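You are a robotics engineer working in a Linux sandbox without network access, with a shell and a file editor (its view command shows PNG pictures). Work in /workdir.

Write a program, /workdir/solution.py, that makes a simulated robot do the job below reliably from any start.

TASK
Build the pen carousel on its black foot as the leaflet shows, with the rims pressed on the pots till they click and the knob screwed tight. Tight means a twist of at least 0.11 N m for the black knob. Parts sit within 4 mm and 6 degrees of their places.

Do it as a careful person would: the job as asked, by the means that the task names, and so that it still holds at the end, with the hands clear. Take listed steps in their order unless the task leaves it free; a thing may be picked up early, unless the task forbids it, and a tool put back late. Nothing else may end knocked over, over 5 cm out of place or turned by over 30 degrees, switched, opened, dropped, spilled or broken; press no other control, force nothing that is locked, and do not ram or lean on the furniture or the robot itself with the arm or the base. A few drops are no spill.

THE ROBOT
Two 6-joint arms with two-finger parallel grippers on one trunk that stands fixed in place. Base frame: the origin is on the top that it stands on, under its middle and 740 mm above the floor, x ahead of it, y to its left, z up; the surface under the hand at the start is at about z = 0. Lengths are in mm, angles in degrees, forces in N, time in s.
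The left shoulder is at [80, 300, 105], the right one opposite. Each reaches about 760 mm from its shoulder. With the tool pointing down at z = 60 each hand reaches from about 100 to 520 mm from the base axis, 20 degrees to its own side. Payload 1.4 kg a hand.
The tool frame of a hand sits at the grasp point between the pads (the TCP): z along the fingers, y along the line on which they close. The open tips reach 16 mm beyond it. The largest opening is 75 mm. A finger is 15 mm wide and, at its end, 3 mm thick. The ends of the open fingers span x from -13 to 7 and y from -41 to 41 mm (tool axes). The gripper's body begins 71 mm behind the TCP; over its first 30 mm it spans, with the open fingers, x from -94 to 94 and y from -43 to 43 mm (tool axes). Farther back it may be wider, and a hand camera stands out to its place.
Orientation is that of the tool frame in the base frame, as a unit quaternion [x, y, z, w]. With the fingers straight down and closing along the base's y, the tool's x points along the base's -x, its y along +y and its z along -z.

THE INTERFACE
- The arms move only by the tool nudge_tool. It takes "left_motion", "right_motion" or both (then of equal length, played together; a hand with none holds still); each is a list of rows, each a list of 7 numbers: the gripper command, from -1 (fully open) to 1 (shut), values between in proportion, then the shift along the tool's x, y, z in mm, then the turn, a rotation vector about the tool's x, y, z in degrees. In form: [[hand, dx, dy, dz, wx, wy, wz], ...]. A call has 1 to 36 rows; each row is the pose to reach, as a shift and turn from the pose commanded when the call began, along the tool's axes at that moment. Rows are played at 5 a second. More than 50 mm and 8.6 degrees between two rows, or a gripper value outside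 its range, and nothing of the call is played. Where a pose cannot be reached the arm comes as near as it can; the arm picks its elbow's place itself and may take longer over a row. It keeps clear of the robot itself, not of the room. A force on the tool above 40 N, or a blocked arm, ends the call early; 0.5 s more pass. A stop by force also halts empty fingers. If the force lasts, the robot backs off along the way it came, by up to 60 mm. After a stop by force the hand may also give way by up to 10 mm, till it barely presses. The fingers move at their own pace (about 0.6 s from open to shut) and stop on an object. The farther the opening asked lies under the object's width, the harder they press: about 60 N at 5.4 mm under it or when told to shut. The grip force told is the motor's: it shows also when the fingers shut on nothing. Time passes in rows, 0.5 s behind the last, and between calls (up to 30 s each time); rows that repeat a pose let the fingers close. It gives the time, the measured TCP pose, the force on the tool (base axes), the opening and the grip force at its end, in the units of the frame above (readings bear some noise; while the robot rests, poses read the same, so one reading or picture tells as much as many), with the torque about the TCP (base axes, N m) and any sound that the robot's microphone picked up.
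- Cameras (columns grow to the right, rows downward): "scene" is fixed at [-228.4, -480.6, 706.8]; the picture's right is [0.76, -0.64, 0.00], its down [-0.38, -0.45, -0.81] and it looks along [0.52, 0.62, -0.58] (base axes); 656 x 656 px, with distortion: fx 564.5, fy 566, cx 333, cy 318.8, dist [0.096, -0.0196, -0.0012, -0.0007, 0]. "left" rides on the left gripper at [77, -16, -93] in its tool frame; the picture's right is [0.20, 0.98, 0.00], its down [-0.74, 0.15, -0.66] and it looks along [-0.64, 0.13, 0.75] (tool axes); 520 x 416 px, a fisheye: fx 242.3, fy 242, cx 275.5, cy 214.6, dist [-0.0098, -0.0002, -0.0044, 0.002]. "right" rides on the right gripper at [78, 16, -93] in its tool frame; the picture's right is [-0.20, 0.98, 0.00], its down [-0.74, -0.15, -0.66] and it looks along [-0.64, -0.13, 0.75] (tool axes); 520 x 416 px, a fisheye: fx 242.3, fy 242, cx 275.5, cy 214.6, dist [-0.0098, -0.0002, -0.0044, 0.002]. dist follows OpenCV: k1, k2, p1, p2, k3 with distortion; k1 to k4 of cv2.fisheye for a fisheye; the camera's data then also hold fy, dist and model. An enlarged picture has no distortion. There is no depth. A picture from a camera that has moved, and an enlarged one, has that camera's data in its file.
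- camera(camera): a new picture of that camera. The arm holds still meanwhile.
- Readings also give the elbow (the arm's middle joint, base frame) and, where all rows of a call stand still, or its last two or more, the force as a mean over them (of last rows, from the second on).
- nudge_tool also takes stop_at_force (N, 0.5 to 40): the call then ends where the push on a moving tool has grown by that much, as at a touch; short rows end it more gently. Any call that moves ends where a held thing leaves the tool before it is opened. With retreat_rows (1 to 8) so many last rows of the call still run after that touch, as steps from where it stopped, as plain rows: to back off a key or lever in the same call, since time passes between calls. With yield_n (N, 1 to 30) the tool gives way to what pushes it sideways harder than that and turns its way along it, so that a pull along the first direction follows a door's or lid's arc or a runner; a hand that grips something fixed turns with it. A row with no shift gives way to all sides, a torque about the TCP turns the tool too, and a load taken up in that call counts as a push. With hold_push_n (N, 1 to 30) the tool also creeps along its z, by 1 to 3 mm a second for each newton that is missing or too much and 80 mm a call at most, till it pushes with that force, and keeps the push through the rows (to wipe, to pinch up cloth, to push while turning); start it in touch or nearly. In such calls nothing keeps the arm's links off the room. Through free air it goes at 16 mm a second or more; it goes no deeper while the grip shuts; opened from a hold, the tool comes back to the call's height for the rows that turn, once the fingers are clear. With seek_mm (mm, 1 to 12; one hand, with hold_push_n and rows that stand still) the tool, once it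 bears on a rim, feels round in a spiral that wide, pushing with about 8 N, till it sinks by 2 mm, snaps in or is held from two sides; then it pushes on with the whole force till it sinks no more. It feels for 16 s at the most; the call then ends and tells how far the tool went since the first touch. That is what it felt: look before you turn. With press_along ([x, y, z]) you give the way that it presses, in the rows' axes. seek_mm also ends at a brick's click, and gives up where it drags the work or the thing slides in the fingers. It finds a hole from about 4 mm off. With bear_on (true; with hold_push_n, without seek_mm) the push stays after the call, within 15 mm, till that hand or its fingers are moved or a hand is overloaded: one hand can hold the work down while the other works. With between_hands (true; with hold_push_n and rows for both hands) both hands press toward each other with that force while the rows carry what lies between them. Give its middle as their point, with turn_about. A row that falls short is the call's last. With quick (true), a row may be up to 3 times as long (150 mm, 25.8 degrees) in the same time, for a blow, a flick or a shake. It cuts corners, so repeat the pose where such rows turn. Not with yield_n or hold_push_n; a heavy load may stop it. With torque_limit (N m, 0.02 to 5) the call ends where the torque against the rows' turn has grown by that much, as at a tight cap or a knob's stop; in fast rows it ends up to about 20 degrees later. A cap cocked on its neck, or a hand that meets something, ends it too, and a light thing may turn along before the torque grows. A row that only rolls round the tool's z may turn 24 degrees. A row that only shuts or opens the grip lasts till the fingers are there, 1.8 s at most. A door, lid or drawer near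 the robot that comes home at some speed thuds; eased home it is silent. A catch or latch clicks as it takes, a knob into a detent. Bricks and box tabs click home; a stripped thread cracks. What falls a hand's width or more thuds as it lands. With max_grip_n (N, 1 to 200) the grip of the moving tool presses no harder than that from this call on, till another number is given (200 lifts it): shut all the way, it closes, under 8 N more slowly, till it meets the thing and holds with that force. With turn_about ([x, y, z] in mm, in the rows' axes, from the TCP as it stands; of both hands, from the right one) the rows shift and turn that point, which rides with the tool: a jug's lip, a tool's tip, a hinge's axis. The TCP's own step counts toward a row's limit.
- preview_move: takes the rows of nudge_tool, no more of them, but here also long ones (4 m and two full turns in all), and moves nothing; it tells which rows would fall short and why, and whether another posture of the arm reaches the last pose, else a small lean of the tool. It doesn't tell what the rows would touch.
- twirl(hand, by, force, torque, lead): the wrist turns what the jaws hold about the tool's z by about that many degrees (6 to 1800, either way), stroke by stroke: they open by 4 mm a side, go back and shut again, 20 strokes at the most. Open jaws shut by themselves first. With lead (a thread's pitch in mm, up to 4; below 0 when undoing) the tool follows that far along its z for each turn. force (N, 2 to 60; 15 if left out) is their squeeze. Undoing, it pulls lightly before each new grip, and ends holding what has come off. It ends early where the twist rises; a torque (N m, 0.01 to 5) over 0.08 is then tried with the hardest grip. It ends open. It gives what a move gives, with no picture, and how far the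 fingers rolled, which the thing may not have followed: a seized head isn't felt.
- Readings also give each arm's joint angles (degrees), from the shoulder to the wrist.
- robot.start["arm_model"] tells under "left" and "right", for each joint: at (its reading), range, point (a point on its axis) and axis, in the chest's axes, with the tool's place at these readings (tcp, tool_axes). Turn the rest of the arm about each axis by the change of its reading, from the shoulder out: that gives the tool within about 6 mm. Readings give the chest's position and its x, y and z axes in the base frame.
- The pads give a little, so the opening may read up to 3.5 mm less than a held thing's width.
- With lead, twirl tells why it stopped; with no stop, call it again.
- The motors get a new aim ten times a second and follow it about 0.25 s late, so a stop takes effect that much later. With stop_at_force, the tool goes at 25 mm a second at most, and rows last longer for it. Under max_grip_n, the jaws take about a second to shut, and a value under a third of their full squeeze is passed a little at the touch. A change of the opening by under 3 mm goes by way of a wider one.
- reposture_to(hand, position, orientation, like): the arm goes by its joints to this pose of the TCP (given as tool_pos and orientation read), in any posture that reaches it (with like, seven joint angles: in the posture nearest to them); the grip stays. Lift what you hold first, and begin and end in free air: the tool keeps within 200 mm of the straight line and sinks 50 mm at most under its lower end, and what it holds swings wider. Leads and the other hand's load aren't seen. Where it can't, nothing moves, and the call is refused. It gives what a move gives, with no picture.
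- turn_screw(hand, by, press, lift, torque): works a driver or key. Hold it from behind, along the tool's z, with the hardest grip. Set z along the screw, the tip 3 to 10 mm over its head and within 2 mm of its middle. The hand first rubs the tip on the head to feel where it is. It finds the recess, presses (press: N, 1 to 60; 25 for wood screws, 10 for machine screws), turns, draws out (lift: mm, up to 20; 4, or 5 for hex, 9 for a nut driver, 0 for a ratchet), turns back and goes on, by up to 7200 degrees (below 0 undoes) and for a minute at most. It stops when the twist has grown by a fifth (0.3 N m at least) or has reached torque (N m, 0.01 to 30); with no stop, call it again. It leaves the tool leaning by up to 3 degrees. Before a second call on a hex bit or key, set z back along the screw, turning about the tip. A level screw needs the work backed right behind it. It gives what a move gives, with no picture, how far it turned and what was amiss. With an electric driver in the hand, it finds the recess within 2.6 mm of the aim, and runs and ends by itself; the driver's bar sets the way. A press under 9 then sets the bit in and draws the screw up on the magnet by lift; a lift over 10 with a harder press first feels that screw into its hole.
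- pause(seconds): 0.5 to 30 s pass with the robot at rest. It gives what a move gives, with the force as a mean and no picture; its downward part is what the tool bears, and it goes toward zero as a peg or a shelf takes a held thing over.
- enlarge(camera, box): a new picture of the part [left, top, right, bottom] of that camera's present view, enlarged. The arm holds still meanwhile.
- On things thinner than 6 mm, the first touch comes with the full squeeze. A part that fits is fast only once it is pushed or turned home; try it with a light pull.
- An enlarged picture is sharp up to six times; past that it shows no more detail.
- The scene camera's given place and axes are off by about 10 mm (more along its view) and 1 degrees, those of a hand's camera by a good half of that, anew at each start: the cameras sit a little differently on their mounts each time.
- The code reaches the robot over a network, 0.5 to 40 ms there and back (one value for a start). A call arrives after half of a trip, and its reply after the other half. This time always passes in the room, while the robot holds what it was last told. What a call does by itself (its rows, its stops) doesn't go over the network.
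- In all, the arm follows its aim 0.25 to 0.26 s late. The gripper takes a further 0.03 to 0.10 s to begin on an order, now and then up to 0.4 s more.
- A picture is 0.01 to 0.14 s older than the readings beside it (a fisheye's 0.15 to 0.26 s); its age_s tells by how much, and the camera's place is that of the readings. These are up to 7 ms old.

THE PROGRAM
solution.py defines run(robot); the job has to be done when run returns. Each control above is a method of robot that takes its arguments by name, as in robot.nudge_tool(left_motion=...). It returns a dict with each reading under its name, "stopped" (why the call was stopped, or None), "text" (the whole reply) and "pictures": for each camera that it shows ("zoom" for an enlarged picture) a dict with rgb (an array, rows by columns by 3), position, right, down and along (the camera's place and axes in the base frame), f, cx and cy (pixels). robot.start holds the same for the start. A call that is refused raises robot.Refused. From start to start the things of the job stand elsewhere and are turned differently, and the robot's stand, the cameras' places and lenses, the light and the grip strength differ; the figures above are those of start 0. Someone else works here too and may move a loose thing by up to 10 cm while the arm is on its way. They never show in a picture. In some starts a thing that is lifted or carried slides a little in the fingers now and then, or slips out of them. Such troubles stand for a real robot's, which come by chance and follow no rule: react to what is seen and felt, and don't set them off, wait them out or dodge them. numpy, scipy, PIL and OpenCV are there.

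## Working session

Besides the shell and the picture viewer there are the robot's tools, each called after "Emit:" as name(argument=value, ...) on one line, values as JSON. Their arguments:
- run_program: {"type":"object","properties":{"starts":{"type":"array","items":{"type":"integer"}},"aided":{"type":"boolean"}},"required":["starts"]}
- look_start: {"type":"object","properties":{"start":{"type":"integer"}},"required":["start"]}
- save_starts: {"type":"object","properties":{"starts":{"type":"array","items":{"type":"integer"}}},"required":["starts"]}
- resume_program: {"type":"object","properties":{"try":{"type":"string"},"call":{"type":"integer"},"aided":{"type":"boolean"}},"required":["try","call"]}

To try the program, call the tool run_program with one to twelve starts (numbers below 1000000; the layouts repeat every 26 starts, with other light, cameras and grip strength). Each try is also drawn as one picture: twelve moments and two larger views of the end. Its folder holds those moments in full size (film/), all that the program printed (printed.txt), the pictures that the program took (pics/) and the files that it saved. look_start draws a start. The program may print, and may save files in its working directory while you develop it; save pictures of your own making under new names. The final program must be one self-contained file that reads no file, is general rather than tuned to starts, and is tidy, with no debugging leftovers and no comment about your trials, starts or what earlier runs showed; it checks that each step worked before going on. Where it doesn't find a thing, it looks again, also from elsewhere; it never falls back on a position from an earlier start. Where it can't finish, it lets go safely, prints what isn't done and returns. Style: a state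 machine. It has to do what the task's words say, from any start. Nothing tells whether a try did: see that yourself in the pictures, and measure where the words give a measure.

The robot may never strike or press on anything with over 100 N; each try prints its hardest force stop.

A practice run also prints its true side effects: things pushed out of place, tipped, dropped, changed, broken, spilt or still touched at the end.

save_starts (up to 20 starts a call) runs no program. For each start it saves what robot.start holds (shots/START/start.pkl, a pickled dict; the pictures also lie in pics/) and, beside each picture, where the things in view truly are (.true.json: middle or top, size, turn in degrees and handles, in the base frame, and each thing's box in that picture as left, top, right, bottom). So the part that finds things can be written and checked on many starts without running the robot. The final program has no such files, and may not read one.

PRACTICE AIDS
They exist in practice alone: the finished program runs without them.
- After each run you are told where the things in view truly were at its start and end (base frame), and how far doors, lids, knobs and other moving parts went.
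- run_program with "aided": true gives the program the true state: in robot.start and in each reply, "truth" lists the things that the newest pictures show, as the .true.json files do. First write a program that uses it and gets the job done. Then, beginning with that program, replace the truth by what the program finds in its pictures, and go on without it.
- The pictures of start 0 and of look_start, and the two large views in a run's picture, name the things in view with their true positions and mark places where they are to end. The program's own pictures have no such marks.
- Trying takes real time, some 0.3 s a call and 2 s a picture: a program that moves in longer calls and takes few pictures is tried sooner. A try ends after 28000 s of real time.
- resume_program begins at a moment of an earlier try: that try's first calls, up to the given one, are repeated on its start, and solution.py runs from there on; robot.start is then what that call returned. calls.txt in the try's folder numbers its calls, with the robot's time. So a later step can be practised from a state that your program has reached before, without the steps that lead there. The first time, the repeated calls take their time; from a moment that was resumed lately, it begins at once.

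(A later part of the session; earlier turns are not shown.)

View /tmp/m1.png

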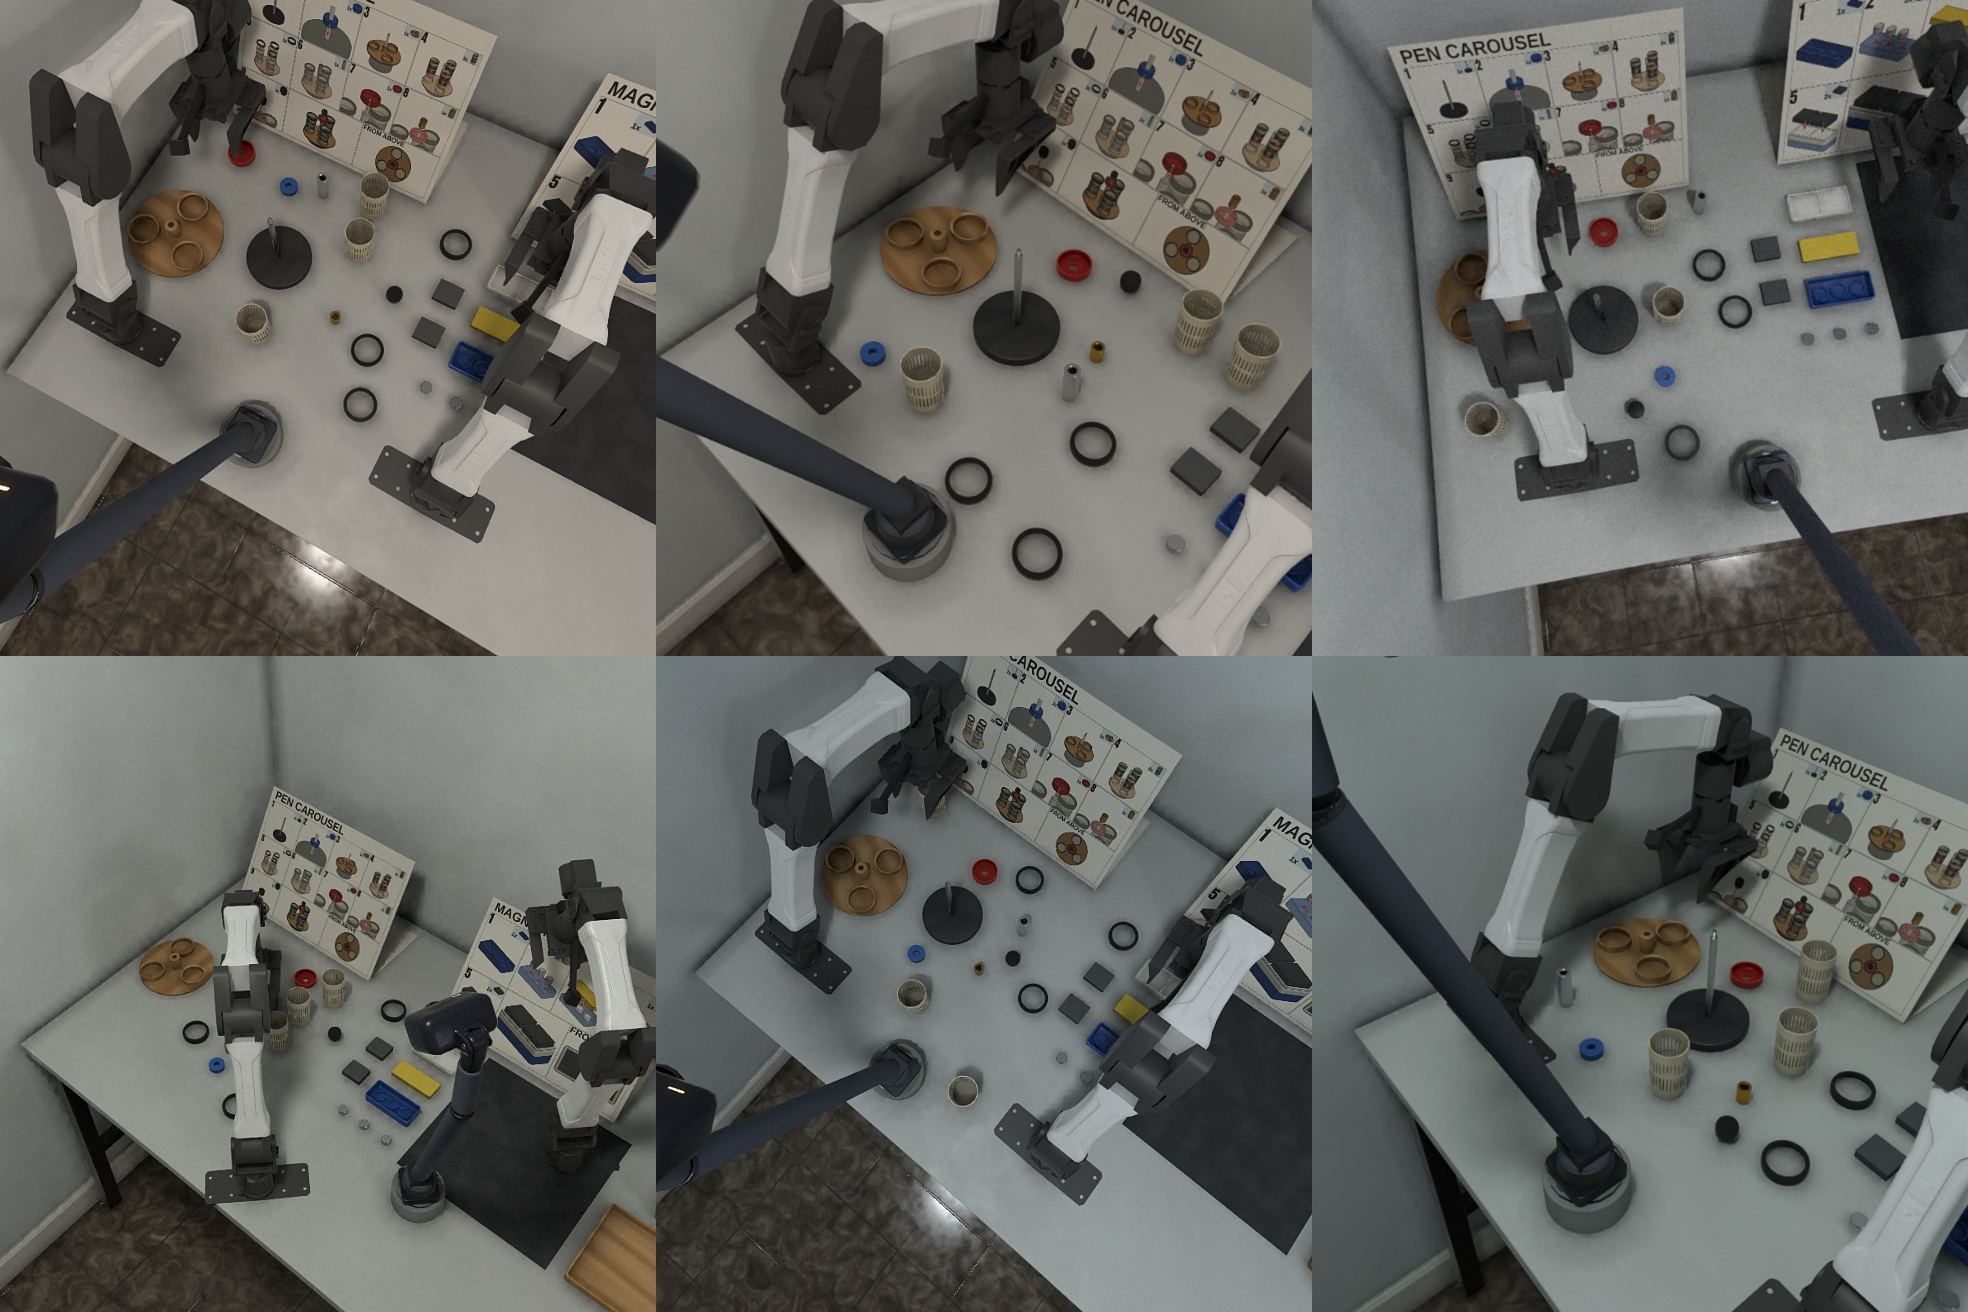

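View /tmp/m2.png

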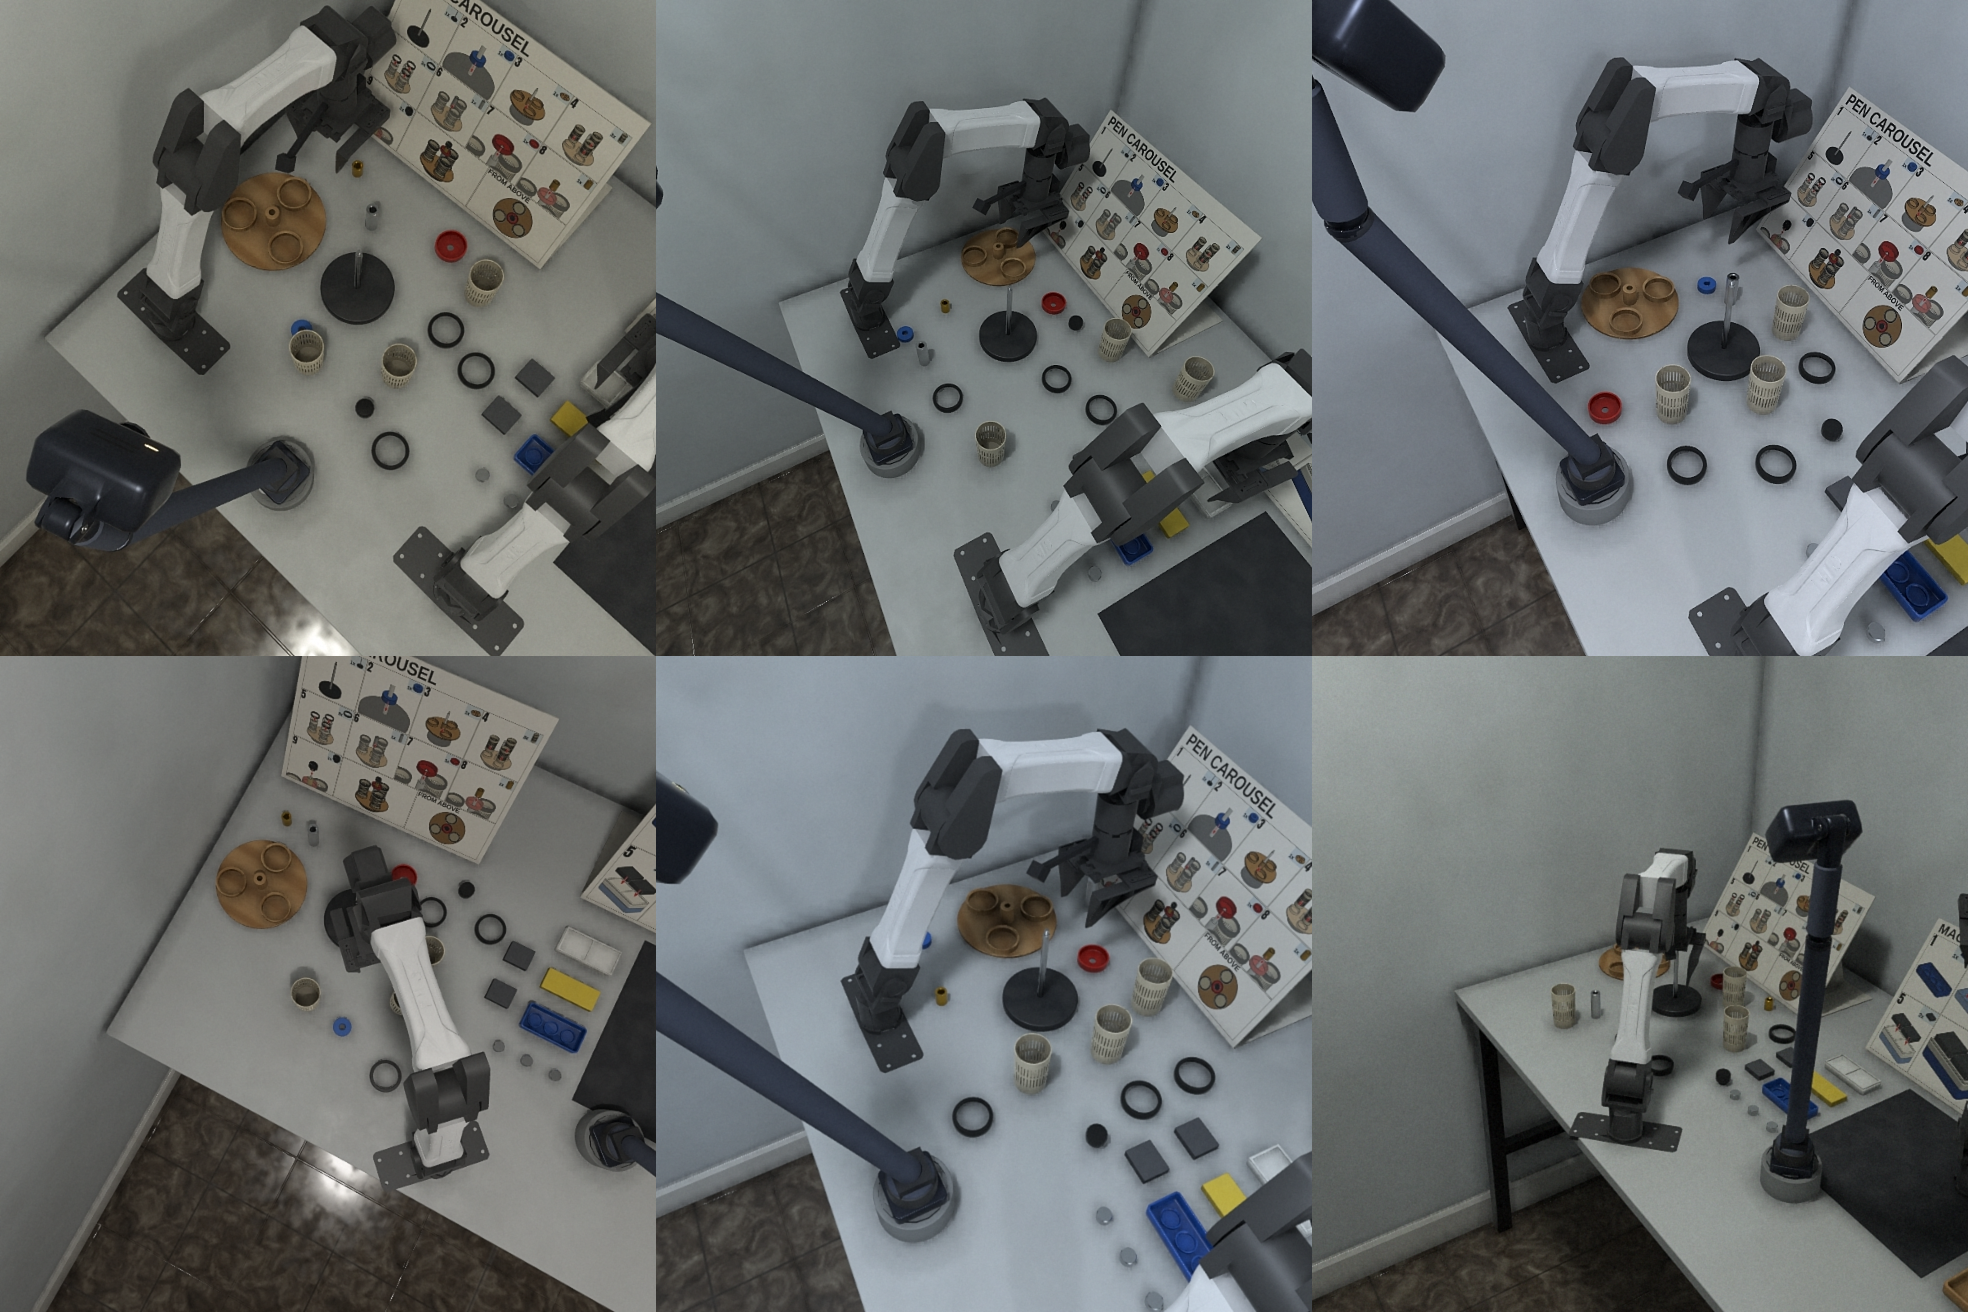

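View /workdir/runs/002_start0/film.png

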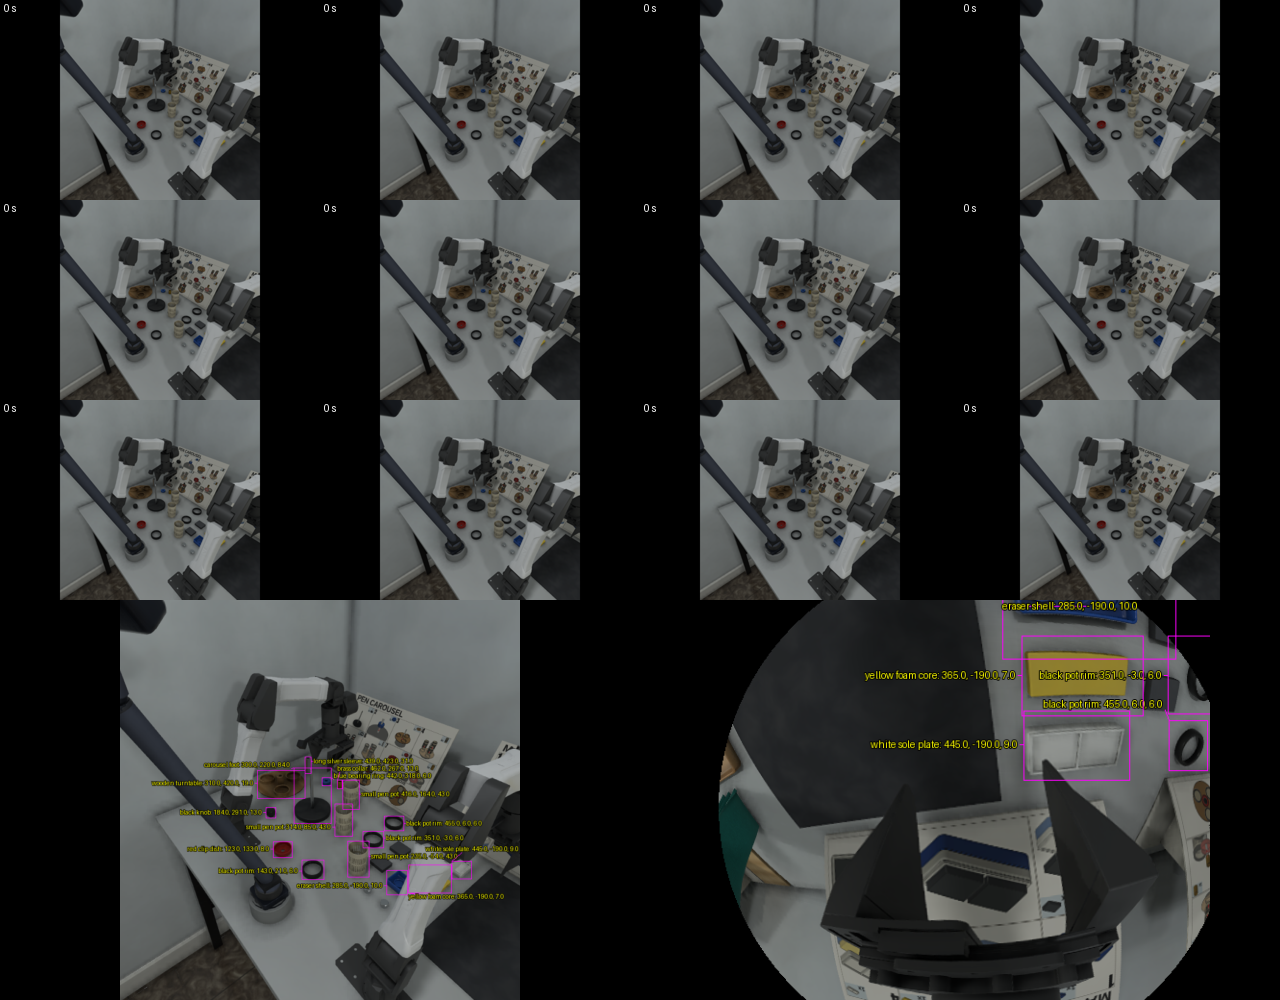

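```bash
cd /workdir; cat > solution.py <<'E'
import time,pickle,numpy as np
from scipy.spatial.transform import Rotation as Ro
def proj(c,p):
    d=np.array(p)-c['position'];x,y,z=d@np.array(c['right']),d@np.array(c['down']),d@np.array(c['along'])
    x/=z;y/=z;r2=x*x+y*y;k=c['dist'];s=1+k[0]*r2+k[1]*r2*r2
    return c['cx']+c['f']*x*s,c['cy']+c['fy']*y*s
def run(robot):
    sc=robot.start['pictures']['scene']
    print({k:(v if k!='rgb' else v.shape) for k,v in sc.items()})
    def T(f,**k):
        t=time.time()
        try:r=f(**k)
        except robot.Refused as e:
            print('REFUSED',e);return None
        print('--',round(time.time()-t,2),list(r.get('pictures',{}).keys()),type(r.get('pictures')))
        return r
    r=T(robot.nudge_tool,left_motion=[[-1,0,0,-30*i,0,0,0] for i in (1,2,3)])
    print(r['text']);print(r.keys())
    r=T(robot.preview_move,left_motion=[[-1,0,0,-100,0,0,0]]);print(r)
    def Rm(z,y):
        z=np.array(z,float);y=np.array(y,float);z/=np.linalg.norm(z);y-=z*(y@z);y/=np.linalg.norm(y)
        return Ro.from_matrix(np.c_[np.cross(y,z),y,z]).as_quat().tolist()
    for pos,z,y in [([330,-20,200],[0,0,-1],[-.64,.77,0]),([330,-20,180],[0,0,-1],[-.77,-.64,0]),([330,-20,180],[0,0,-1],[.77,.64,0]),([400,0,300],[1,1,0],[-.5,-.5,.7]),([400,0,300],[1,1,0],[.5,.5,-.7])]:
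        r=T(robot.reposture_to,hand='right',position=pos,orientation=Rm(z,y))
        if r is None: continue
        print([l for l in r['text'].split('\n') if not l.startswith(('left','chest'))])
        p=np.array(r['right_tool_pos'])-70*Ro.from_quat(r['right_orientation']).as_matrix()[:,2]
        u,v=proj(sc,p)
        T(robot.enlarge,camera='scene',box=[int(u-90),int(v-90),int(u+90),int(v+90)])
    r=T(robot.camera,camera='right');print(r['text'],r.keys())
    r=T(robot.enlarge,camera='right',box=[150,100,400,350]);print(r['text'],{k:(v if k!='rgb' else v.shape) for k,v in r['pictures']['zoom'].items()})
    r=T(robot.enlarge,camera='right',box=[100,100,400,300]);print(r['text'],{k:(v if k!='rgb' else v.shape) for k,v in r['pictures']['zoom'].items()})
    print('.'*3000)
E
```

```text
(no output)
```

Emit:
run_program(starts=[0])

```text
start 0: the program ran to its end; ended at 4 s after 12 calls; force stops 0; side effects: none; picture: runs/003_start0/film.png
truly, at the start (base frame, mm): blue bearing ring middle [442.0, 318.0, 6.0], turned -170.0 degrees; wooden turntable middle [310.0, 420.0, 19.0], turned -90.0 degrees; long silver sleeve middle [439.0, 423.0, 31.0], turned -17.0 degrees; red clip dish middle [123.0, 133.0, 8.0], turned 106.0 degrees; brass collar middle [462.0, 267.0, 13.0], turned -63.0 degrees; small pen pot middle [235.0, -54.0, 43.0], turned -7.0 degrees; small pen pot middle [314.0, 85.0, 43.0], turned -82.0 degrees; small pen pot middle [416.0, 164.0, 43.0], turned -150.0 degrees; black knob middle [184.0, 291.0, 13.0], turned -152.0 degrees; black pot rim middle [143.0, 21.0, 6.0], turned -146.0 degrees; black pot rim middle [351.0, -3.0, 6.0], turned 98.0 degrees; black pot rim middle [455.0, 6.0, 6.0], turned 81.0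 degrees; yellow foam core middle [365.0, -190.0, 7.0], turned -90.0 degrees; carousel foot middle [300.0, 220.0, 84.0], turned -90.0 degrees; white sole plate middle [445.0, -190.0, 9.0], turned -90.0 degrees; eraser shell middle [285.0, -190.0, 10.0], turned -90.0 degrees
truly, at the end (base frame, mm): blue bearing ring middle [442.0, 318.0, 6.0], turned -170.0 degrees; wooden turntable middle [310.0, 420.0, 19.0], turned -90.0 degrees; long silver sleeve middle [439.0, 423.0, 31.0], turned -17.0 degrees; red clip dish middle [123.0, 133.0, 8.0], turned 106.0 degrees; brass collar middle [462.0, 267.0, 13.0], turned -63.0 degrees; small pen pot middle [235.0, -54.0, 43.0], turned -7.0 degrees; small pen pot middle [314.0, 85.0, 43.0], turned -82.0 degrees; small pen pot middle [416.0, 164.0, 43.0], turned -150.0 degrees; black knob middle [184.0, 291.0, 13.0], turned -152.0 degrees; black pot rim middle [143.0, 21.0, 6.0], turned -146.0 degrees; black pot rim middle [351.0, -3.0, 6.0], turned 98.0 degrees; black pot rim middle [455.0, 6.0, 6.0], turned 81.0 degrees; carousel foot middle [300.0, 220.0, 84.0], turned -90.0 degrees; leaflet middle [605.0, 188.0, 133.0], turned -90.0 degrees; grey felt pad middle [380.0, -82.0, 7.0], turned -90.0 degrees; white sole plate middle [445.0, -190.0, 9.0], turned -90.0 degrees
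................................................................................................................................................................................................................................................................................................................................................................................................................................................................................................................................................................................................................................................................................................................................................................................................................................................................................................................................................................................................................................................................................................................................................................................................................................................................................................................................................................................................................................................................................................................................................................................................................................................................................................................................................................................................................................................................................................................................................................................................................................................................................................................................................................................................................................................................................................................................................................................................................................................................................................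...................................................................................................
```

```bash
cd /workdir; grep -v '^\.\.\.' runs/003_start0/printed.txt | cut -c1-700; cat runs/003_start0/calls.txt | cut -c1-200; ls runs/003_start0/pics
```

```text
{'position': array([-228.4, -480.6,  706.8]), 'right': array([ 0.7646, -0.6445,  0.    ]), 'down': array([-0.3751, -0.445 , -0.8132]), 'along': array([ 0.5241,  0.6218, -0.5819]), 'f': 564.5, 'cx': 333.0, 'cy': 318.8, 'fy': 566.0, 'dist': array([ 0.096 , -0.0196, -0.0012, -0.0007,  0.    ]), 'model': 'radial', 'age_s': 0.036, 'rgb': (656, 656, 3)}
-- 0.41 [] <class 'dict'>
t: 0.9
left_tool_pos: [399.4, 293.1, 152.4]
left_orientation: [-0.002, 1.0, -0.008, 0.006]
left_contact_force: [-2.4, 0.0, -1.3]
left_ft_torque: [0.02, -0.08, -0.05]
left_grip_width: 75.0
left_grasp_force: 0.1
left_joint angles: [0.6, 25.3, 0.0, 67.1, 86.8, 89.1, 0.8]
left_elbow: [193.0, 299.1, 344.0]
left hand out of reach, approached as far as the arm can: row 2 (row 2: joint 4 at its end (1 is at the shoulder); short by 27.0 mm and 0.0 degrees)
right_tool_pos: [397.0, -293.5, 123.2]
right_orientation: [0.004, 1.0, 0.008, -0.008]
right_contact_force: [-0.8, 0.0, 0.2]
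right_ft_torque: [-0.05, -0.02, -0.04]
right_grip_width: 75.0
right_grasp_force: 0.1
right_joint angles: [0.6, 25.5, 0.0, 73.9, 81.6, 89.1, 1.0]
right_elbow: [193.1, -299.0, 343.0]
left joints allow a turn about the tool's z of: [120.0, -120.0]
chest position: [-0.0, -0.0, 105.1]
chest axes: [[1.0, 0.0, 0.0], [0.0, 1.0, 0.0], [0.0, 0.0, 1.0]]
dict_keys(['stopped', 'text', 't', 'left_tool_pos', 'left_orientation', 'left_contact_force', 'left_ft_torque', 'left_grip_width', 'left_grasp_force', 'left_joint angles', 'left_elbow', 'left hand out of reach, approached as far as the arm can', 'right_tool_pos', 'right_orientation', 'right_contact_force', 'right_ft_torque', 'right_grip_width', 'right_grasp_force', 'right_joint angles', 'right_elbow', "left joints allow a turn about the tool's z of", 'chest position', 'chest axes', 'pictures'])
-- 0.08 [] <class 'dict'>
{'stopped': None, 'text': 'left hand would fall short: row 1 (row 1: joint 4 at its end (1 is at the shoulder); short by 99.0 mm and 0.0 degrees; no clear posture reaches the last pose from here; it does with the tool turned by [21.0, -21.0, 0.0] degrees about the base axes)', 'left hand would fall short': 'row 1 (row 1: joint 4 at its end (1 is at the shoulder); short by 99.0 mm and 0.0 degrees; no clear posture reaches the last pose from here; it does with the tool turned by [21.0, -21.0, 0.0] degrees about the base axes)', 'pictures': {}}
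REFUSED it found no way there; nothing moved
REFUSED it found no way there; nothing moved
REFUSED it found no way there; nothing moved
-- 0.62 [] <class 'dict'>
['t: 2.4', 'right_tool_pos: [405.2, -0.5, 286.7]', 'right_orientation: [0.266, 0.677, 0.624, 0.286]', 'right_contact_force: [1.2, 1.3, 1.4]', 'right_ft_torque: [-0.09, 0.0, -0.01]', 'right_grip_width: 75.0', 'right_grasp_force: 0.1', 'right_joint angles: [30.8, -8.7, 0.0, 126.9, -24.8, 76.9, 86.1]', 'right_elbow: [43.0, -309.9, 366.0]']
-- 0.75 ['zoom'] <class 'dict'>
-- 0.77 [] <class 'dict'>
['t: 4.2', 'right_tool_pos: [403.8, 3.8, 294.5]', 'right_orientation: [-0.65, 0.29, -0.241, 0.66]', 'right_contact_force: [0.7, 1.7, 1.0]', 'right_ft_torque: [-0.01, 0.04, 0.02]', 'right_grip_width: 75.0', 'right_grasp_force: 0.0', 'right_joint angles: [47.6, -10.1, 0.0, 128.6, -27.7, 91.8, -86.0]', 'right_elbow: [42.1, -319.0, 365.2]']
-- 0.66 ['zoom'] <class 'dict'>
-- 0.48 ['right'] <class 'dict'>
taken dict_keys(['stopped', 'text', 'taken', 'pictures'])
-- 0.5 ['zoom'] <class 'dict'>
1.65 times; it has an f, cx and cy of its own {'position': array([ 393.8, -116.8,  275.5]), 'right': array([-0.192 ,  0.1683, -0.9669]), 'down': array([-0.9787,  0.0407,  0.2014]), 'along': array([0.0733, 0.9849, 0.1569]), 'f': 398.7, 'cx': 261.2, 'cy': 233.3, 'age_s': 0.222, 'rgb': (520, 520, 3)}
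-- 0.51 ['zoom'] <class 'dict'>
1.32 times; it has an f, cx and cy of its own {'position': array([ 393.9, -116.8,  275.9]), 'right': array([-0.1887,  0.1651, -0.9681]), 'down': array([-0.9793,  0.042 ,  0.198 ]), 'along': array([0.0733, 0.9854, 0.1537]), 'f': 320.8, 'cx': 320.1, 'cy': 290.5, 'age_s': 0.242, 'rgb': (520, 520, 3)}
1 0.9 s nudge_tool
2 0.9 s preview_move
3 2.4 s reposture_to
4 2.4 s enlarge
5 4.2 s reposture_to
6 4.2 s enlarge
7 4.2 s camera
8 4.2 s enlarge
9 4.3 s enlarge
000_left.json
000_left.png
000_right.json
000_right.png
000_scene.json
000_scene.png
007_zoom.json
007_zoom.png
009_zoom.json
009_zoom.png
010_right.json
010_right.png
011_zoom.json
011_zoom.png
012_zoom.json
012_zoom.png
```

```bash
cd /workdir; mkdir -p dev; cat > dev/mont.py <<'E'
import sys,cv2,numpy as np
def mont(ims,cols,out,h=520,gain=1.0):
    L=[]
    for im in ims:
        if isinstance(im,str):
            n=im.split('/')[-1];im=cv2.imread(im)
        else:n=''
        im=cv2.resize(im,(int(im.shape[1]*h/im.shape[0]),h),interpolation=cv2.INTER_AREA if h<im.shape[0] else cv2.INTER_CUBIC)
        if gain!=1: im=(255*(im/255.)**(1/gain)).astype(np.uint8)
        cv2.putText(im,n,(3,12),0,.45,(0,255,255),1);L.append(im)
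    w=max(i.shape[1] for i in L)
    L=[np.pad(i,((0,0),(0,w-i.shape[1]),(0,0))) for i in L]
    while len(L)%cols:L.append(np.zeros_like(L[0]))
    cv2.imwrite(out,np.vstack([np.hstack(L[i:i+cols]) for i in range(0,len(L),cols)]))
if __name__=='__main__':
    mont(sys.argv[4:],int(sys.argv[1]),'/tmp/m.png',int(sys.argv[2]),float(sys.argv[3]))
E
cd runs/003_start0/pics; python3 /workdir/dev/mont.py 3 520 1.6 007_zoom.png 009_zoom.png 010_right.png 011_zoom.png 012_zoom.png; cat 010_right.json
```

```text
{"position": [393.7, -116.6, 275.0], "right": [-0.1962, 0.1721, -0.9653], "down": [-0.9778, 0.0395, 0.2058], "along": [0.0736, 0.9842, 0.1605], "f": 242.3, "cx": 275.5, "cy": 214.6, "fy": 242.0, "dist": [-0.0098, -0.0002, -0.0044, 0.002], "model": "fisheye", "age_s": 0.236}
```

View /tmp/m.png

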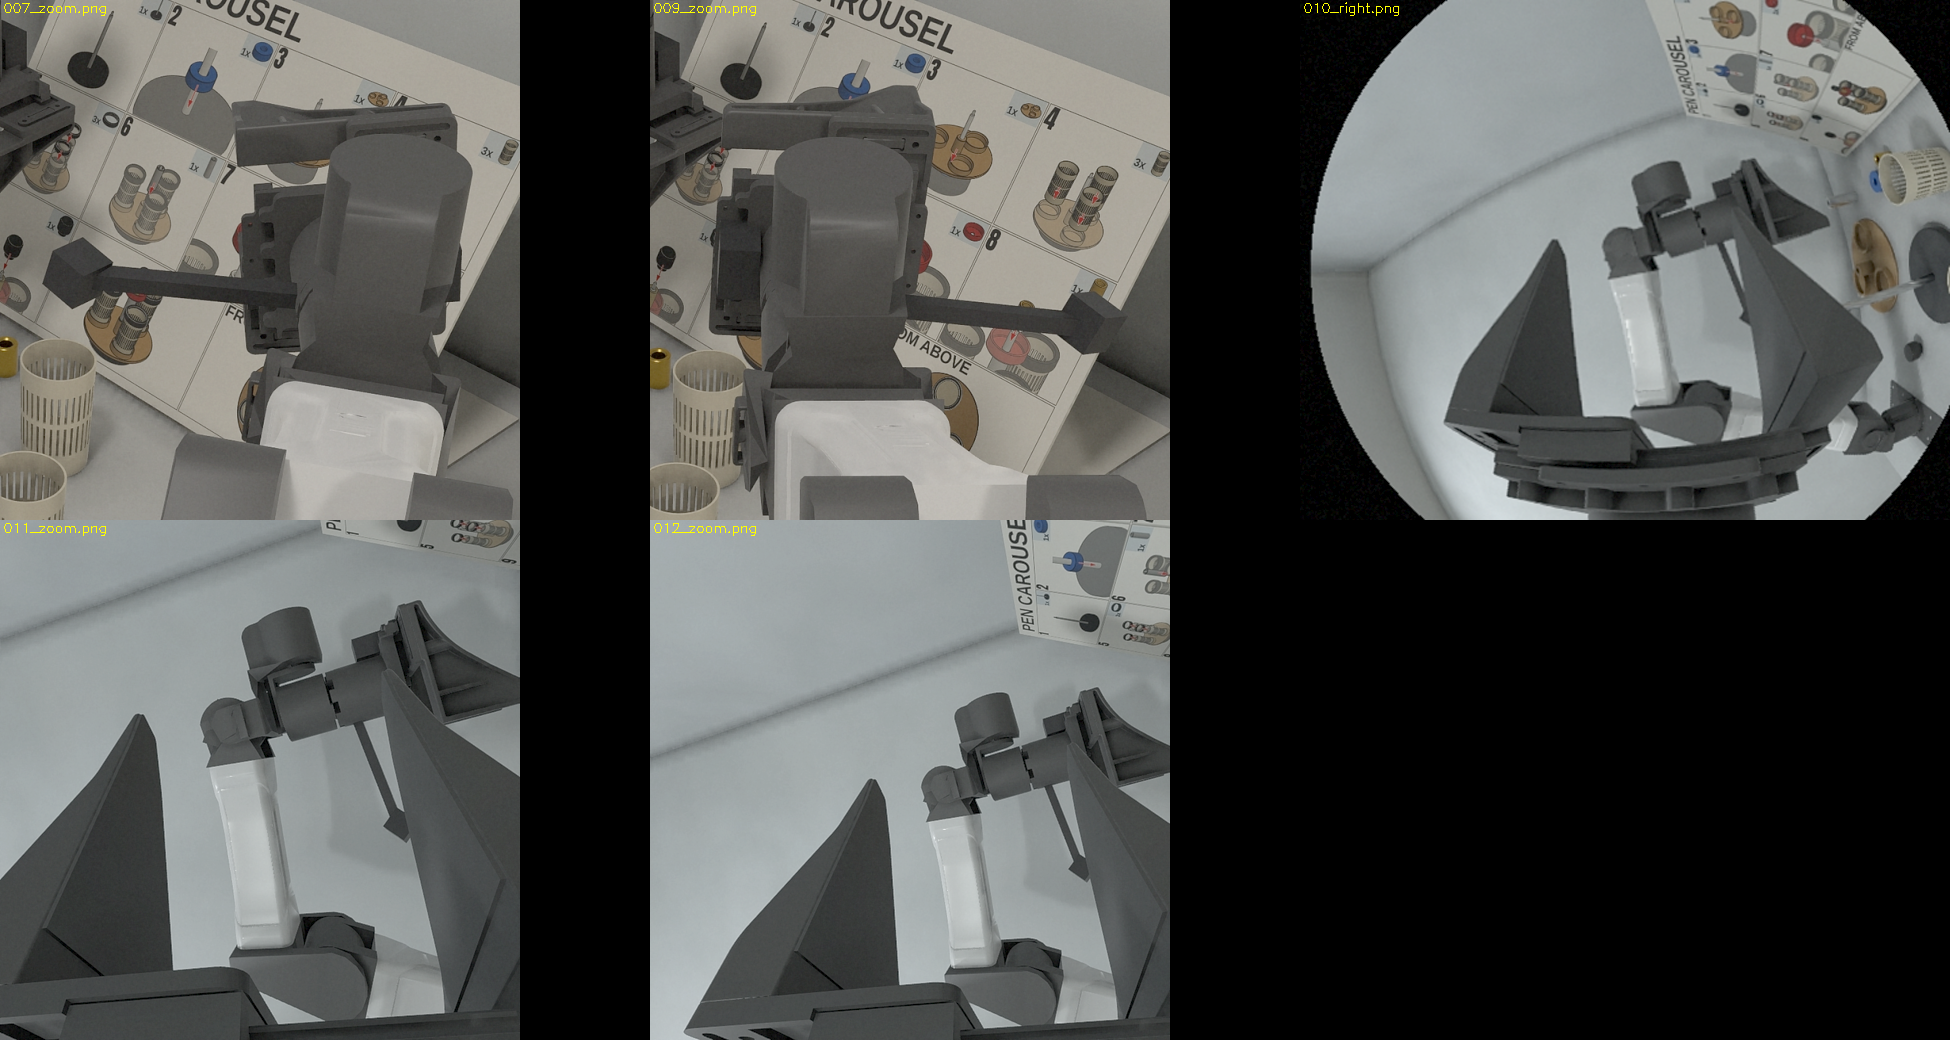

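```bash
cd /workdir; cat > dev/kin.py <<'E'
import numpy as np
from scipy.spatial.transform import Rotation as Ro
def rx(a):
    c,s=np.cos(np.radians(a)),np.sin(np.radians(a));return np.array([[1,0,0],[0,c,-s],[0,s,c]])
def ry(a):
    c,s=np.cos(np.radians(a)),np.sin(np.radians(a));return np.array([[c,0,s],[0,1,0],[-s,0,c]])
def rz(a):
    c,s=np.cos(np.radians(a)),np.sin(np.radians(a));return np.array([[c,-s,0],[s,c,0],[0,0,1]])
LO=np.array([-148,-88,2,-88,2,-118.]);HI=np.array([173,118,175,88,178,118.])
L1,L2,A2,L3=264.,252.24,13.76,74.3
TO=np.array([44.,0,166.])
def fk(q,s):  # s=+1 left
    R=rz(-s*q[0]);p=np.array([60,300*s,105.1])+R@[20,0,0]
    p=p+R@ry(q[1])@[0,0,L1]+R@ry(q[1]+q[2]-A2)@[0,0,L2]
    R=R@ry(q[1]+q[2]+q[3]);p=p+R@[0,0,L3]
    R=R@rx(-s*(q[4]-90))@rz(-s*q[5])
    return p+R@TO,R
def ik(p,R,s):
    W=p-R@TO-np.array([60,300*s,105.1]);psi=np.degrees(np.arctan2(W[1],W[0]))
    M=rz(-psi)@R
    b=np.degrees(np.arctan2(M[0,2],M[2,2]))%360;a=-np.degrees(np.arcsin(M[1,2]));c=np.degrees(np.arctan2(M[1,0],M[1,1]))
    r=np.hypot(W[0],W[1])-20-L3*np.sin(np.radians(b));z=W[2]-L3*np.cos(np.radians(b))
    d=np.hypot(r,z);ce=(d*d-L1*L1-L2*L2)/(2*L1*L2)
    if abs(ce)>1:return None
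    e=np.arccos(ce);q2=np.degrees(np.arctan2(r,z)-np.arctan2(L2*np.sin(e),L1+L2*np.cos(e)));q3=np.degrees(e)+A2
    return np.array([-s*psi,q2,q3,b-q2-q3,90-s*a,-s*c])
def ok(q,m=4):
    return q is not None and (q>LO+m).all() and (q<HI-m).all() and q[2]>A2+15
def ori(az,al):
    # az: heading of tool +x (camera side); al>0: camera side raised
    return rz(az)@ry(-al)@np.diag([1.,-1,-1])
E
cat > /tmp/a.py <<'E'
import sys;sys.path.insert(0,'/workdir/dev')
from kin import *
import pickle
np.set_printoptions(precision=2,suppress=True)
for st in (0,4,10):
  d=pickle.load(open(f'shots/{st}/start.pkl','rb'))
  for h,s in(('left',1),('right',-1)):
    m=d['arm_model'][h];q=np.delete(m['at'],2);p,R=fk(q,s)
    print(p-m['tcp']-d['chest position'],np.abs(R.T-m['tool_axes']).max(),ik(p,R,s)-q,d['chest position'])
print(fk([47.6, -10.1, 128.6, -27.7, 91.8, -86.0],-1)[0],[403.8, 3.8, 294.5])
def rng(v):
    out=[];st=None
    for a in v:
        if st is None:st=pr=a
        elif a-pr>5:out.append((st,pr));st=a
        pr=a
    if st is not None:out.append((st,pr))
    return ' '.join(f'{a}..{b}' for a,b in out) or '-'
for name,f in(('A',(300,220)),('B',(300,120)),('C',(509,297))):
  for s in(1,-1):
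    rad=np.degrees(np.arctan2(f[1]-300*s,f[0]-60))
    print(name,s,'r',round(np.hypot(f[0]-60,f[1]-300*s)))
    for z in(30,130,190,240):
        print('  z',z,' | '.join(f"{al}: "+rng([az for az in range(0,360,5) if ok(ik(np.array([*f,z]),ori(rad+az,al),s))]) for al in(-45,-30,-20,-10,0,15,30,45)))
E
python3 /tmp/a.py
```

```text
[-0.02  0.04 -0.07] 7.301225049662421e-05 [ 0. -0.  0. -0.  0.  0.] [-0.0, -0.0, 105.1]
[ 0.01 -0.04 -0.06] 7.857379517108541e-05 [-0.  0. -0. -0.  0. -0.] [-0.0, -0.0, 105.1]
[ 0.05 -0.21 -0.09] 0.00014432190167882643 [-0.  0. -0. -0.  0. -0.] [-0.0, 0.2, 105.2]
[-0.06 -0.24 -0.14] 5.934514972627536e-05 [ 0.  0. -0.  0.  0.  0.] [-0.0, 0.2, 105.2]
[ 0.24 -0.14 -0.01] 0.00013958275398325871 [ 0.  0. -0. -0.  0.  0.] [-0.2, 0.1, 105.1]
[ 0.2  -0.15 -0.06] 6.461553313503662e-05 [ 0.  0.  0. -0.  0.  0.] [-0.2, 0.1, 105.1]
[404.01   3.94 294.43] [403.8, 3.8, 294.5]
A 1 r 253
  z 30 -45: 95..265 | -30: 80..280 | -20: 75..285 | -10: 65..295 | 0: 60..300 | 15: 50..310 | 30: 45..315 | 45: 40..125 235..320
  z 130 -45: 100..260 | -30: 90..270 | -20: 80..280 | -10: 65..295 | 0: 60..300 | 15: 50..120 240..310 | 30: 45..95 265..315 | 45: 40..85 275..320
  z 190 -45: 115..245 | -30: 115..245 | -20: 115..245 | -10: 140..220 | 0: - | 15: 50..55 305..310 | 30: 45..65 295..315 | 45: 40..65 295..320
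  z 240 -45: 125..235 | -30: 135..225 | -20: 165..195 | -10: - | 0: - | 15: - | 30: - | 45: 40..50 310..320
A -1 r 573
  z 30 -45: 120..240 | -30: 145..215 | -20: - | -10: - | 0: - | 15: - | 30: 60..60 300..300 | 45: 60..65 295..300
  z 130 -45: 140..220 | -30: - | -20: - | -10: - | 0: - | 15: - | 30: - | 45: 60..60 300..300
  z 190 -45: 160..200 | -30: - | -20: - | -10: - | 0: - | 15: - | 30: - | 45: -
  z 240 -45: - | -30: - | -20: - | -10: - | 0: - | 15: - | 30: - | 45: -
B 1 r 300
  z 30 -45: 90..270 | -30: 80..280 | -20: 75..285 | -10: 65..295 | 0: 60..300 | 15: 55..305 | 30: 50..140 220..310 | 45: 45..110 250..315
  z 130 -45: 100..260 | -30: 90..270 | -20: 80..280 | -10: 65..295 | 0: 60..300 | 15: 55..110 250..305 | 30: 50..95 265..310 | 45: 45..85 275..315
  z 190 -45: 110..250 | -30: 110..250 | -20: 115..245 | -10: 145..215 | 0: - | 15: 55..60 300..305 | 30: 50..70 290..310 | 45: 45..70 290..315
  z 240 -45: 125..235 | -30: 135..225 | -20: 165..195 | -10: - | 0: - | 15: - | 30: 50..50 310..310 | 45: 45..60 300..315
B -1 r 484
  z 30 -45: 95..265 | -30: 90..270 | -20: 85..275 | -10: 65..295 | 0: 65..105 255..295 | 15: 60..90 270..300 | 30: 60..85 275..300 | 45: 60..85 275..300
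  z 130 -45: 110..250 | -30: 120..240 | -20: 140..220 | -10: - | 0: - | 15: 60..60 300..300 | 30: 60..70 290..300 | 45: 60..75 285..300
  z 190 -45: 120..240 | -30: 145..215 | -20: - | -10: - | 0: - | 15: - | 30: 60..60 300..300 | 45: 60..65 295..300
  z 240 -45: 135..225 | -30: - | -20: - | -10: - | 0: - | 15: - | 30: - | 45: 60..60 300..300
C 1 r 449
  z 30 -45: 90..270 | -30: 80..280 | -20: 70..290 | -10: 65..295 | 0: 65..295 | 15: 60..105 255..300 | 30: 55..95 265..305 | 45: 55..90 270..305
  z 130 -45: 105..255 | -30: 110..250 | -20: 115..245 | -10: - | 0: - | 15: 60..70 290..300 | 30: 55..75 285..305 | 45: 55..75 285..305
  z 190 -45: 115..245 | -30: 130..230 | -20: - | -10: - | 0: - | 15: - | 30: 55..65 295..305 | 45: 55..70 290..305
  z 240 -45: 125..235 | -30: 160..200 | -20: - | -10: - | 0: - | 15: - | 30: - | 45: 55..60 300..305
C -1 r 747
  z 30 -45: - | -30: - | -20: - | -10: - | 0: - | 15: - | 30: - | 45: -
  z 130 -45: - | -30: - | -20: - | -10: - | 0: - | 15: - | 30: - | 45: -
  z 190 -45: - | -30: - | -20: - | -10: - | 0: - | 15: - | 30: - | 45: -
  z 240 -45: - | -30: - | -20: - | -10: - | 0: - | 15: - | 30: - | 45: -
```

```bash
cd /workdir; cat > dev/cam.py <<'E'
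import cv2
class Cam:
    def __init__(s,p):
        s.rgb=p.get('rgb');s.p=np.array(p['position'],float)
        U,_,V=np.linalg.svd(np.c_[p['right'],p['down'],p['along']]);s.R=U@V
        s.f=np.array([p['f'],p.get('fy',p['f'])]);s.c=np.array([p['cx'],p['cy']]);s.k=p.get('dist');s.model=p.get('model')
    def pix(s,X):
        X=np.asarray(X,float);x,y,z=X[...,0],X[...,1],X[...,2];k=s.k
        if s.model=='fisheye':
            r=np.hypot(x,y)+1e-9;t=np.arctan2(r,z);t2=t*t;g=t*(1+t2*(k[0]+t2*(k[1]+t2*(k[2]+t2*k[3]))))/r;u,v=x*g,y*g
        else:
            z=np.maximum(z,1e-3);u,v=x/z,y/z
            if s.model=='radial':
                r2=u*u+v*v;g=1+r2*(k[0]+r2*(k[1]+r2*k[4]));u,v=u*g+2*k[2]*u*v+k[3]*(r2+2*u*u),v*g+k[2]*(r2+2*v*v)+2*k[3]*u*v
        return np.stack([u,v],-1)*s.f+s.c
    def proj(s,P):return s.pix((np.asarray(P,float)-s.p)@s.R)
E
cat dev/kin.py dev/cam.py - > solution.py <<'E'
import pickle
def run(robot):
    sc=Cam(robot.start['pictures']['scene']);log=[robot.start]
    for h,s in(('left',1),('right',-1)):
        p,R=fk([0,-60,140,30,90,0],s)
        r=robot.reposture_to(hand=h,position=p.tolist(),orientation=Ro.from_matrix(R).as_quat().tolist());print(r[h+'_joint angles'])
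    r=robot.camera(camera='scene');log.append(r)
    T=r['truth']
    if not any(t['name']=='carousel foot' for t in T):T.append(dict(name='carousel foot',centre=[300,120,84],size=[120,120,168]))
    f=[t for t in T if t['name']=='carousel foot'][0]['centre']
    T.append(dict(name='tip',centre=[f[0],f[1],150],size=[10,10,10]))
    for t in T:
        if t['name'].split()[0] in('yellow','white','eraser','grey','leaflet','round'):continue
        u,v=sc.proj(t['centre']);w=max(54,np.linalg.norm(t['size'])/2*sc.f[0]/np.linalg.norm(t['centre']-sc.p))
        r=robot.enlarge(camera='scene',box=[int(u-w),int(v-w),int(u+w),int(v+w)]);r['what']=t;log.append(r)
    pickle.dump(log,open('log.pkl','wb'))
E
```

```text
(no output)
```

Emit:
run_program(starts=[6], aided=true)

```text
start 6: the program crashed; ended at 4 s after 15 calls; force stops 0; side effects: none; picture: runs/004_start6/film.png
truly, at the start (base frame, mm): blue bearing ring middle [135.0, 179.0, 6.0], turned -88.0 degrees; wooden turntable middle [335.0, 302.0, 19.0], turned -90.0 degrees; long silver sleeve middle [164.0, 284.0, 31.0], turned -84.0 degrees; red clip dish middle [413.0, 153.0, 8.0], turned 85.0 degrees; brass collar middle [238.0, -14.0, 13.0], turned -81.0 degrees; small pen pot middle [175.0, 63.0, 43.0], turned 48.0 degrees; small pen pot middle [331.0, -11.0, 43.0], turned 11.0 degrees; small pen pot middle [463.0, 67.0, 43.0], turned 155.0 degrees; black knob middle [180.0, -42.0, 13.0], turned 83.0 degrees; black pot rim middle [206.0, -116.0, 6.0], turned 65.0 degrees; black pot rim middle [358.0, -95.0, 6.0], turned 106.0 degrees; black pot rim middle [508.0, -162.0, 6.0], turned -4.0 degrees; yellow foam core middle [365.0, -290.0, 7.0], turned -90.0 degrees; white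 sole plate middle [445.0, -290.0, 9.0], turned -90.0 degrees; grey felt pad middle [380.0, -182.0, 7.0], turned -90.0 degrees; eraser shell middle [285.0, -290.0, 10.0], turned -90.0 degrees
truly, at the end (base frame, mm): blue bearing ring middle [135.0, 179.0, 6.0], turned -88.0 degrees; wooden turntable middle [335.0, 302.0, 19.0], turned -90.0 degrees; long silver sleeve middle [164.0, 284.0, 31.0], turned -84.0 degrees; red clip dish middle [413.0, 153.0, 8.0], turned 85.0 degrees; brass collar middle [238.0, -14.0, 13.0], turned -81.0 degrees; small pen pot middle [175.0, 63.0, 43.0], turned 48.0 degrees; small pen pot middle [331.0, -11.0, 43.0], turned 11.0 degrees; small pen pot middle [463.0, 67.0, 43.0], turned 155.0 degrees; black knob middle [180.0, -42.0, 13.0], turned 83.0 degrees; black pot rim middle [206.0, -116.0, 6.0], turned 65.0 degrees; black pot rim middle [358.0, -95.0, 6.0], turned 106.0 degrees; black pot rim middle [508.0, -162.0, 6.0], turned -4.0 degrees; eraser shell middle [285.0, -290.0, 10.0], turned -90.0 degrees; yellow foam core middle [365.0, -290.0, 7.0], turned -90.0 degrees; round magnet middle [210.0, -275.0, 6.0], turned 90.0 degrees; round magnet middle [210.0, -330.0, 6.0], turned 90.0 degrees
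[0.6, -59.8, 0.0, 138.8, 32.5, 89.8, 0.7]
[-0.1, -59.9, 0.0, 139.1, 32.5, 89.2, 0.6]
Traceback (most recent call last):
  File "solution.py", line 62, in run
    r=robot.enlarge(camera='scene',box=[int(u-w),int(v-w),int(u+w),int(v+w)]);r['what']=t;log.append(r)
Refused: 714 is not a number from 0 to 656
```

```bash
cd /workdir/runs/004_start6; ls . pics; cd pics; python3 /workdir/dev/mont.py 3 656 1.6 003_scene.png 004_zoom.png 005_zoom.png 006_zoom.png 007_zoom.png 008_zoom.png 010_zoom.png 012_zoom.png 013_zoom.png
```

```text
.:
calls.txt
film
film.png
pics
printed.txt
solution.py

pics:
000_left.json
000_left.png
000_right.json
000_right.png
000_scene.json
000_scene.png
003_scene.json
003_scene.png
004_zoom.json
004_zoom.png
005_zoom.json
005_zoom.png
006_zoom.json
006_zoom.png
007_zoom.json
007_zoom.png
008_zoom.json
008_zoom.png
009_zoom.json
009_zoom.png
010_zoom.json
010_zoom.png
011_zoom.json
011_zoom.png
012_zoom.json
012_zoom.png
013_zoom.json
013_zoom.png
014_zoom.json
014_zoom.png
```

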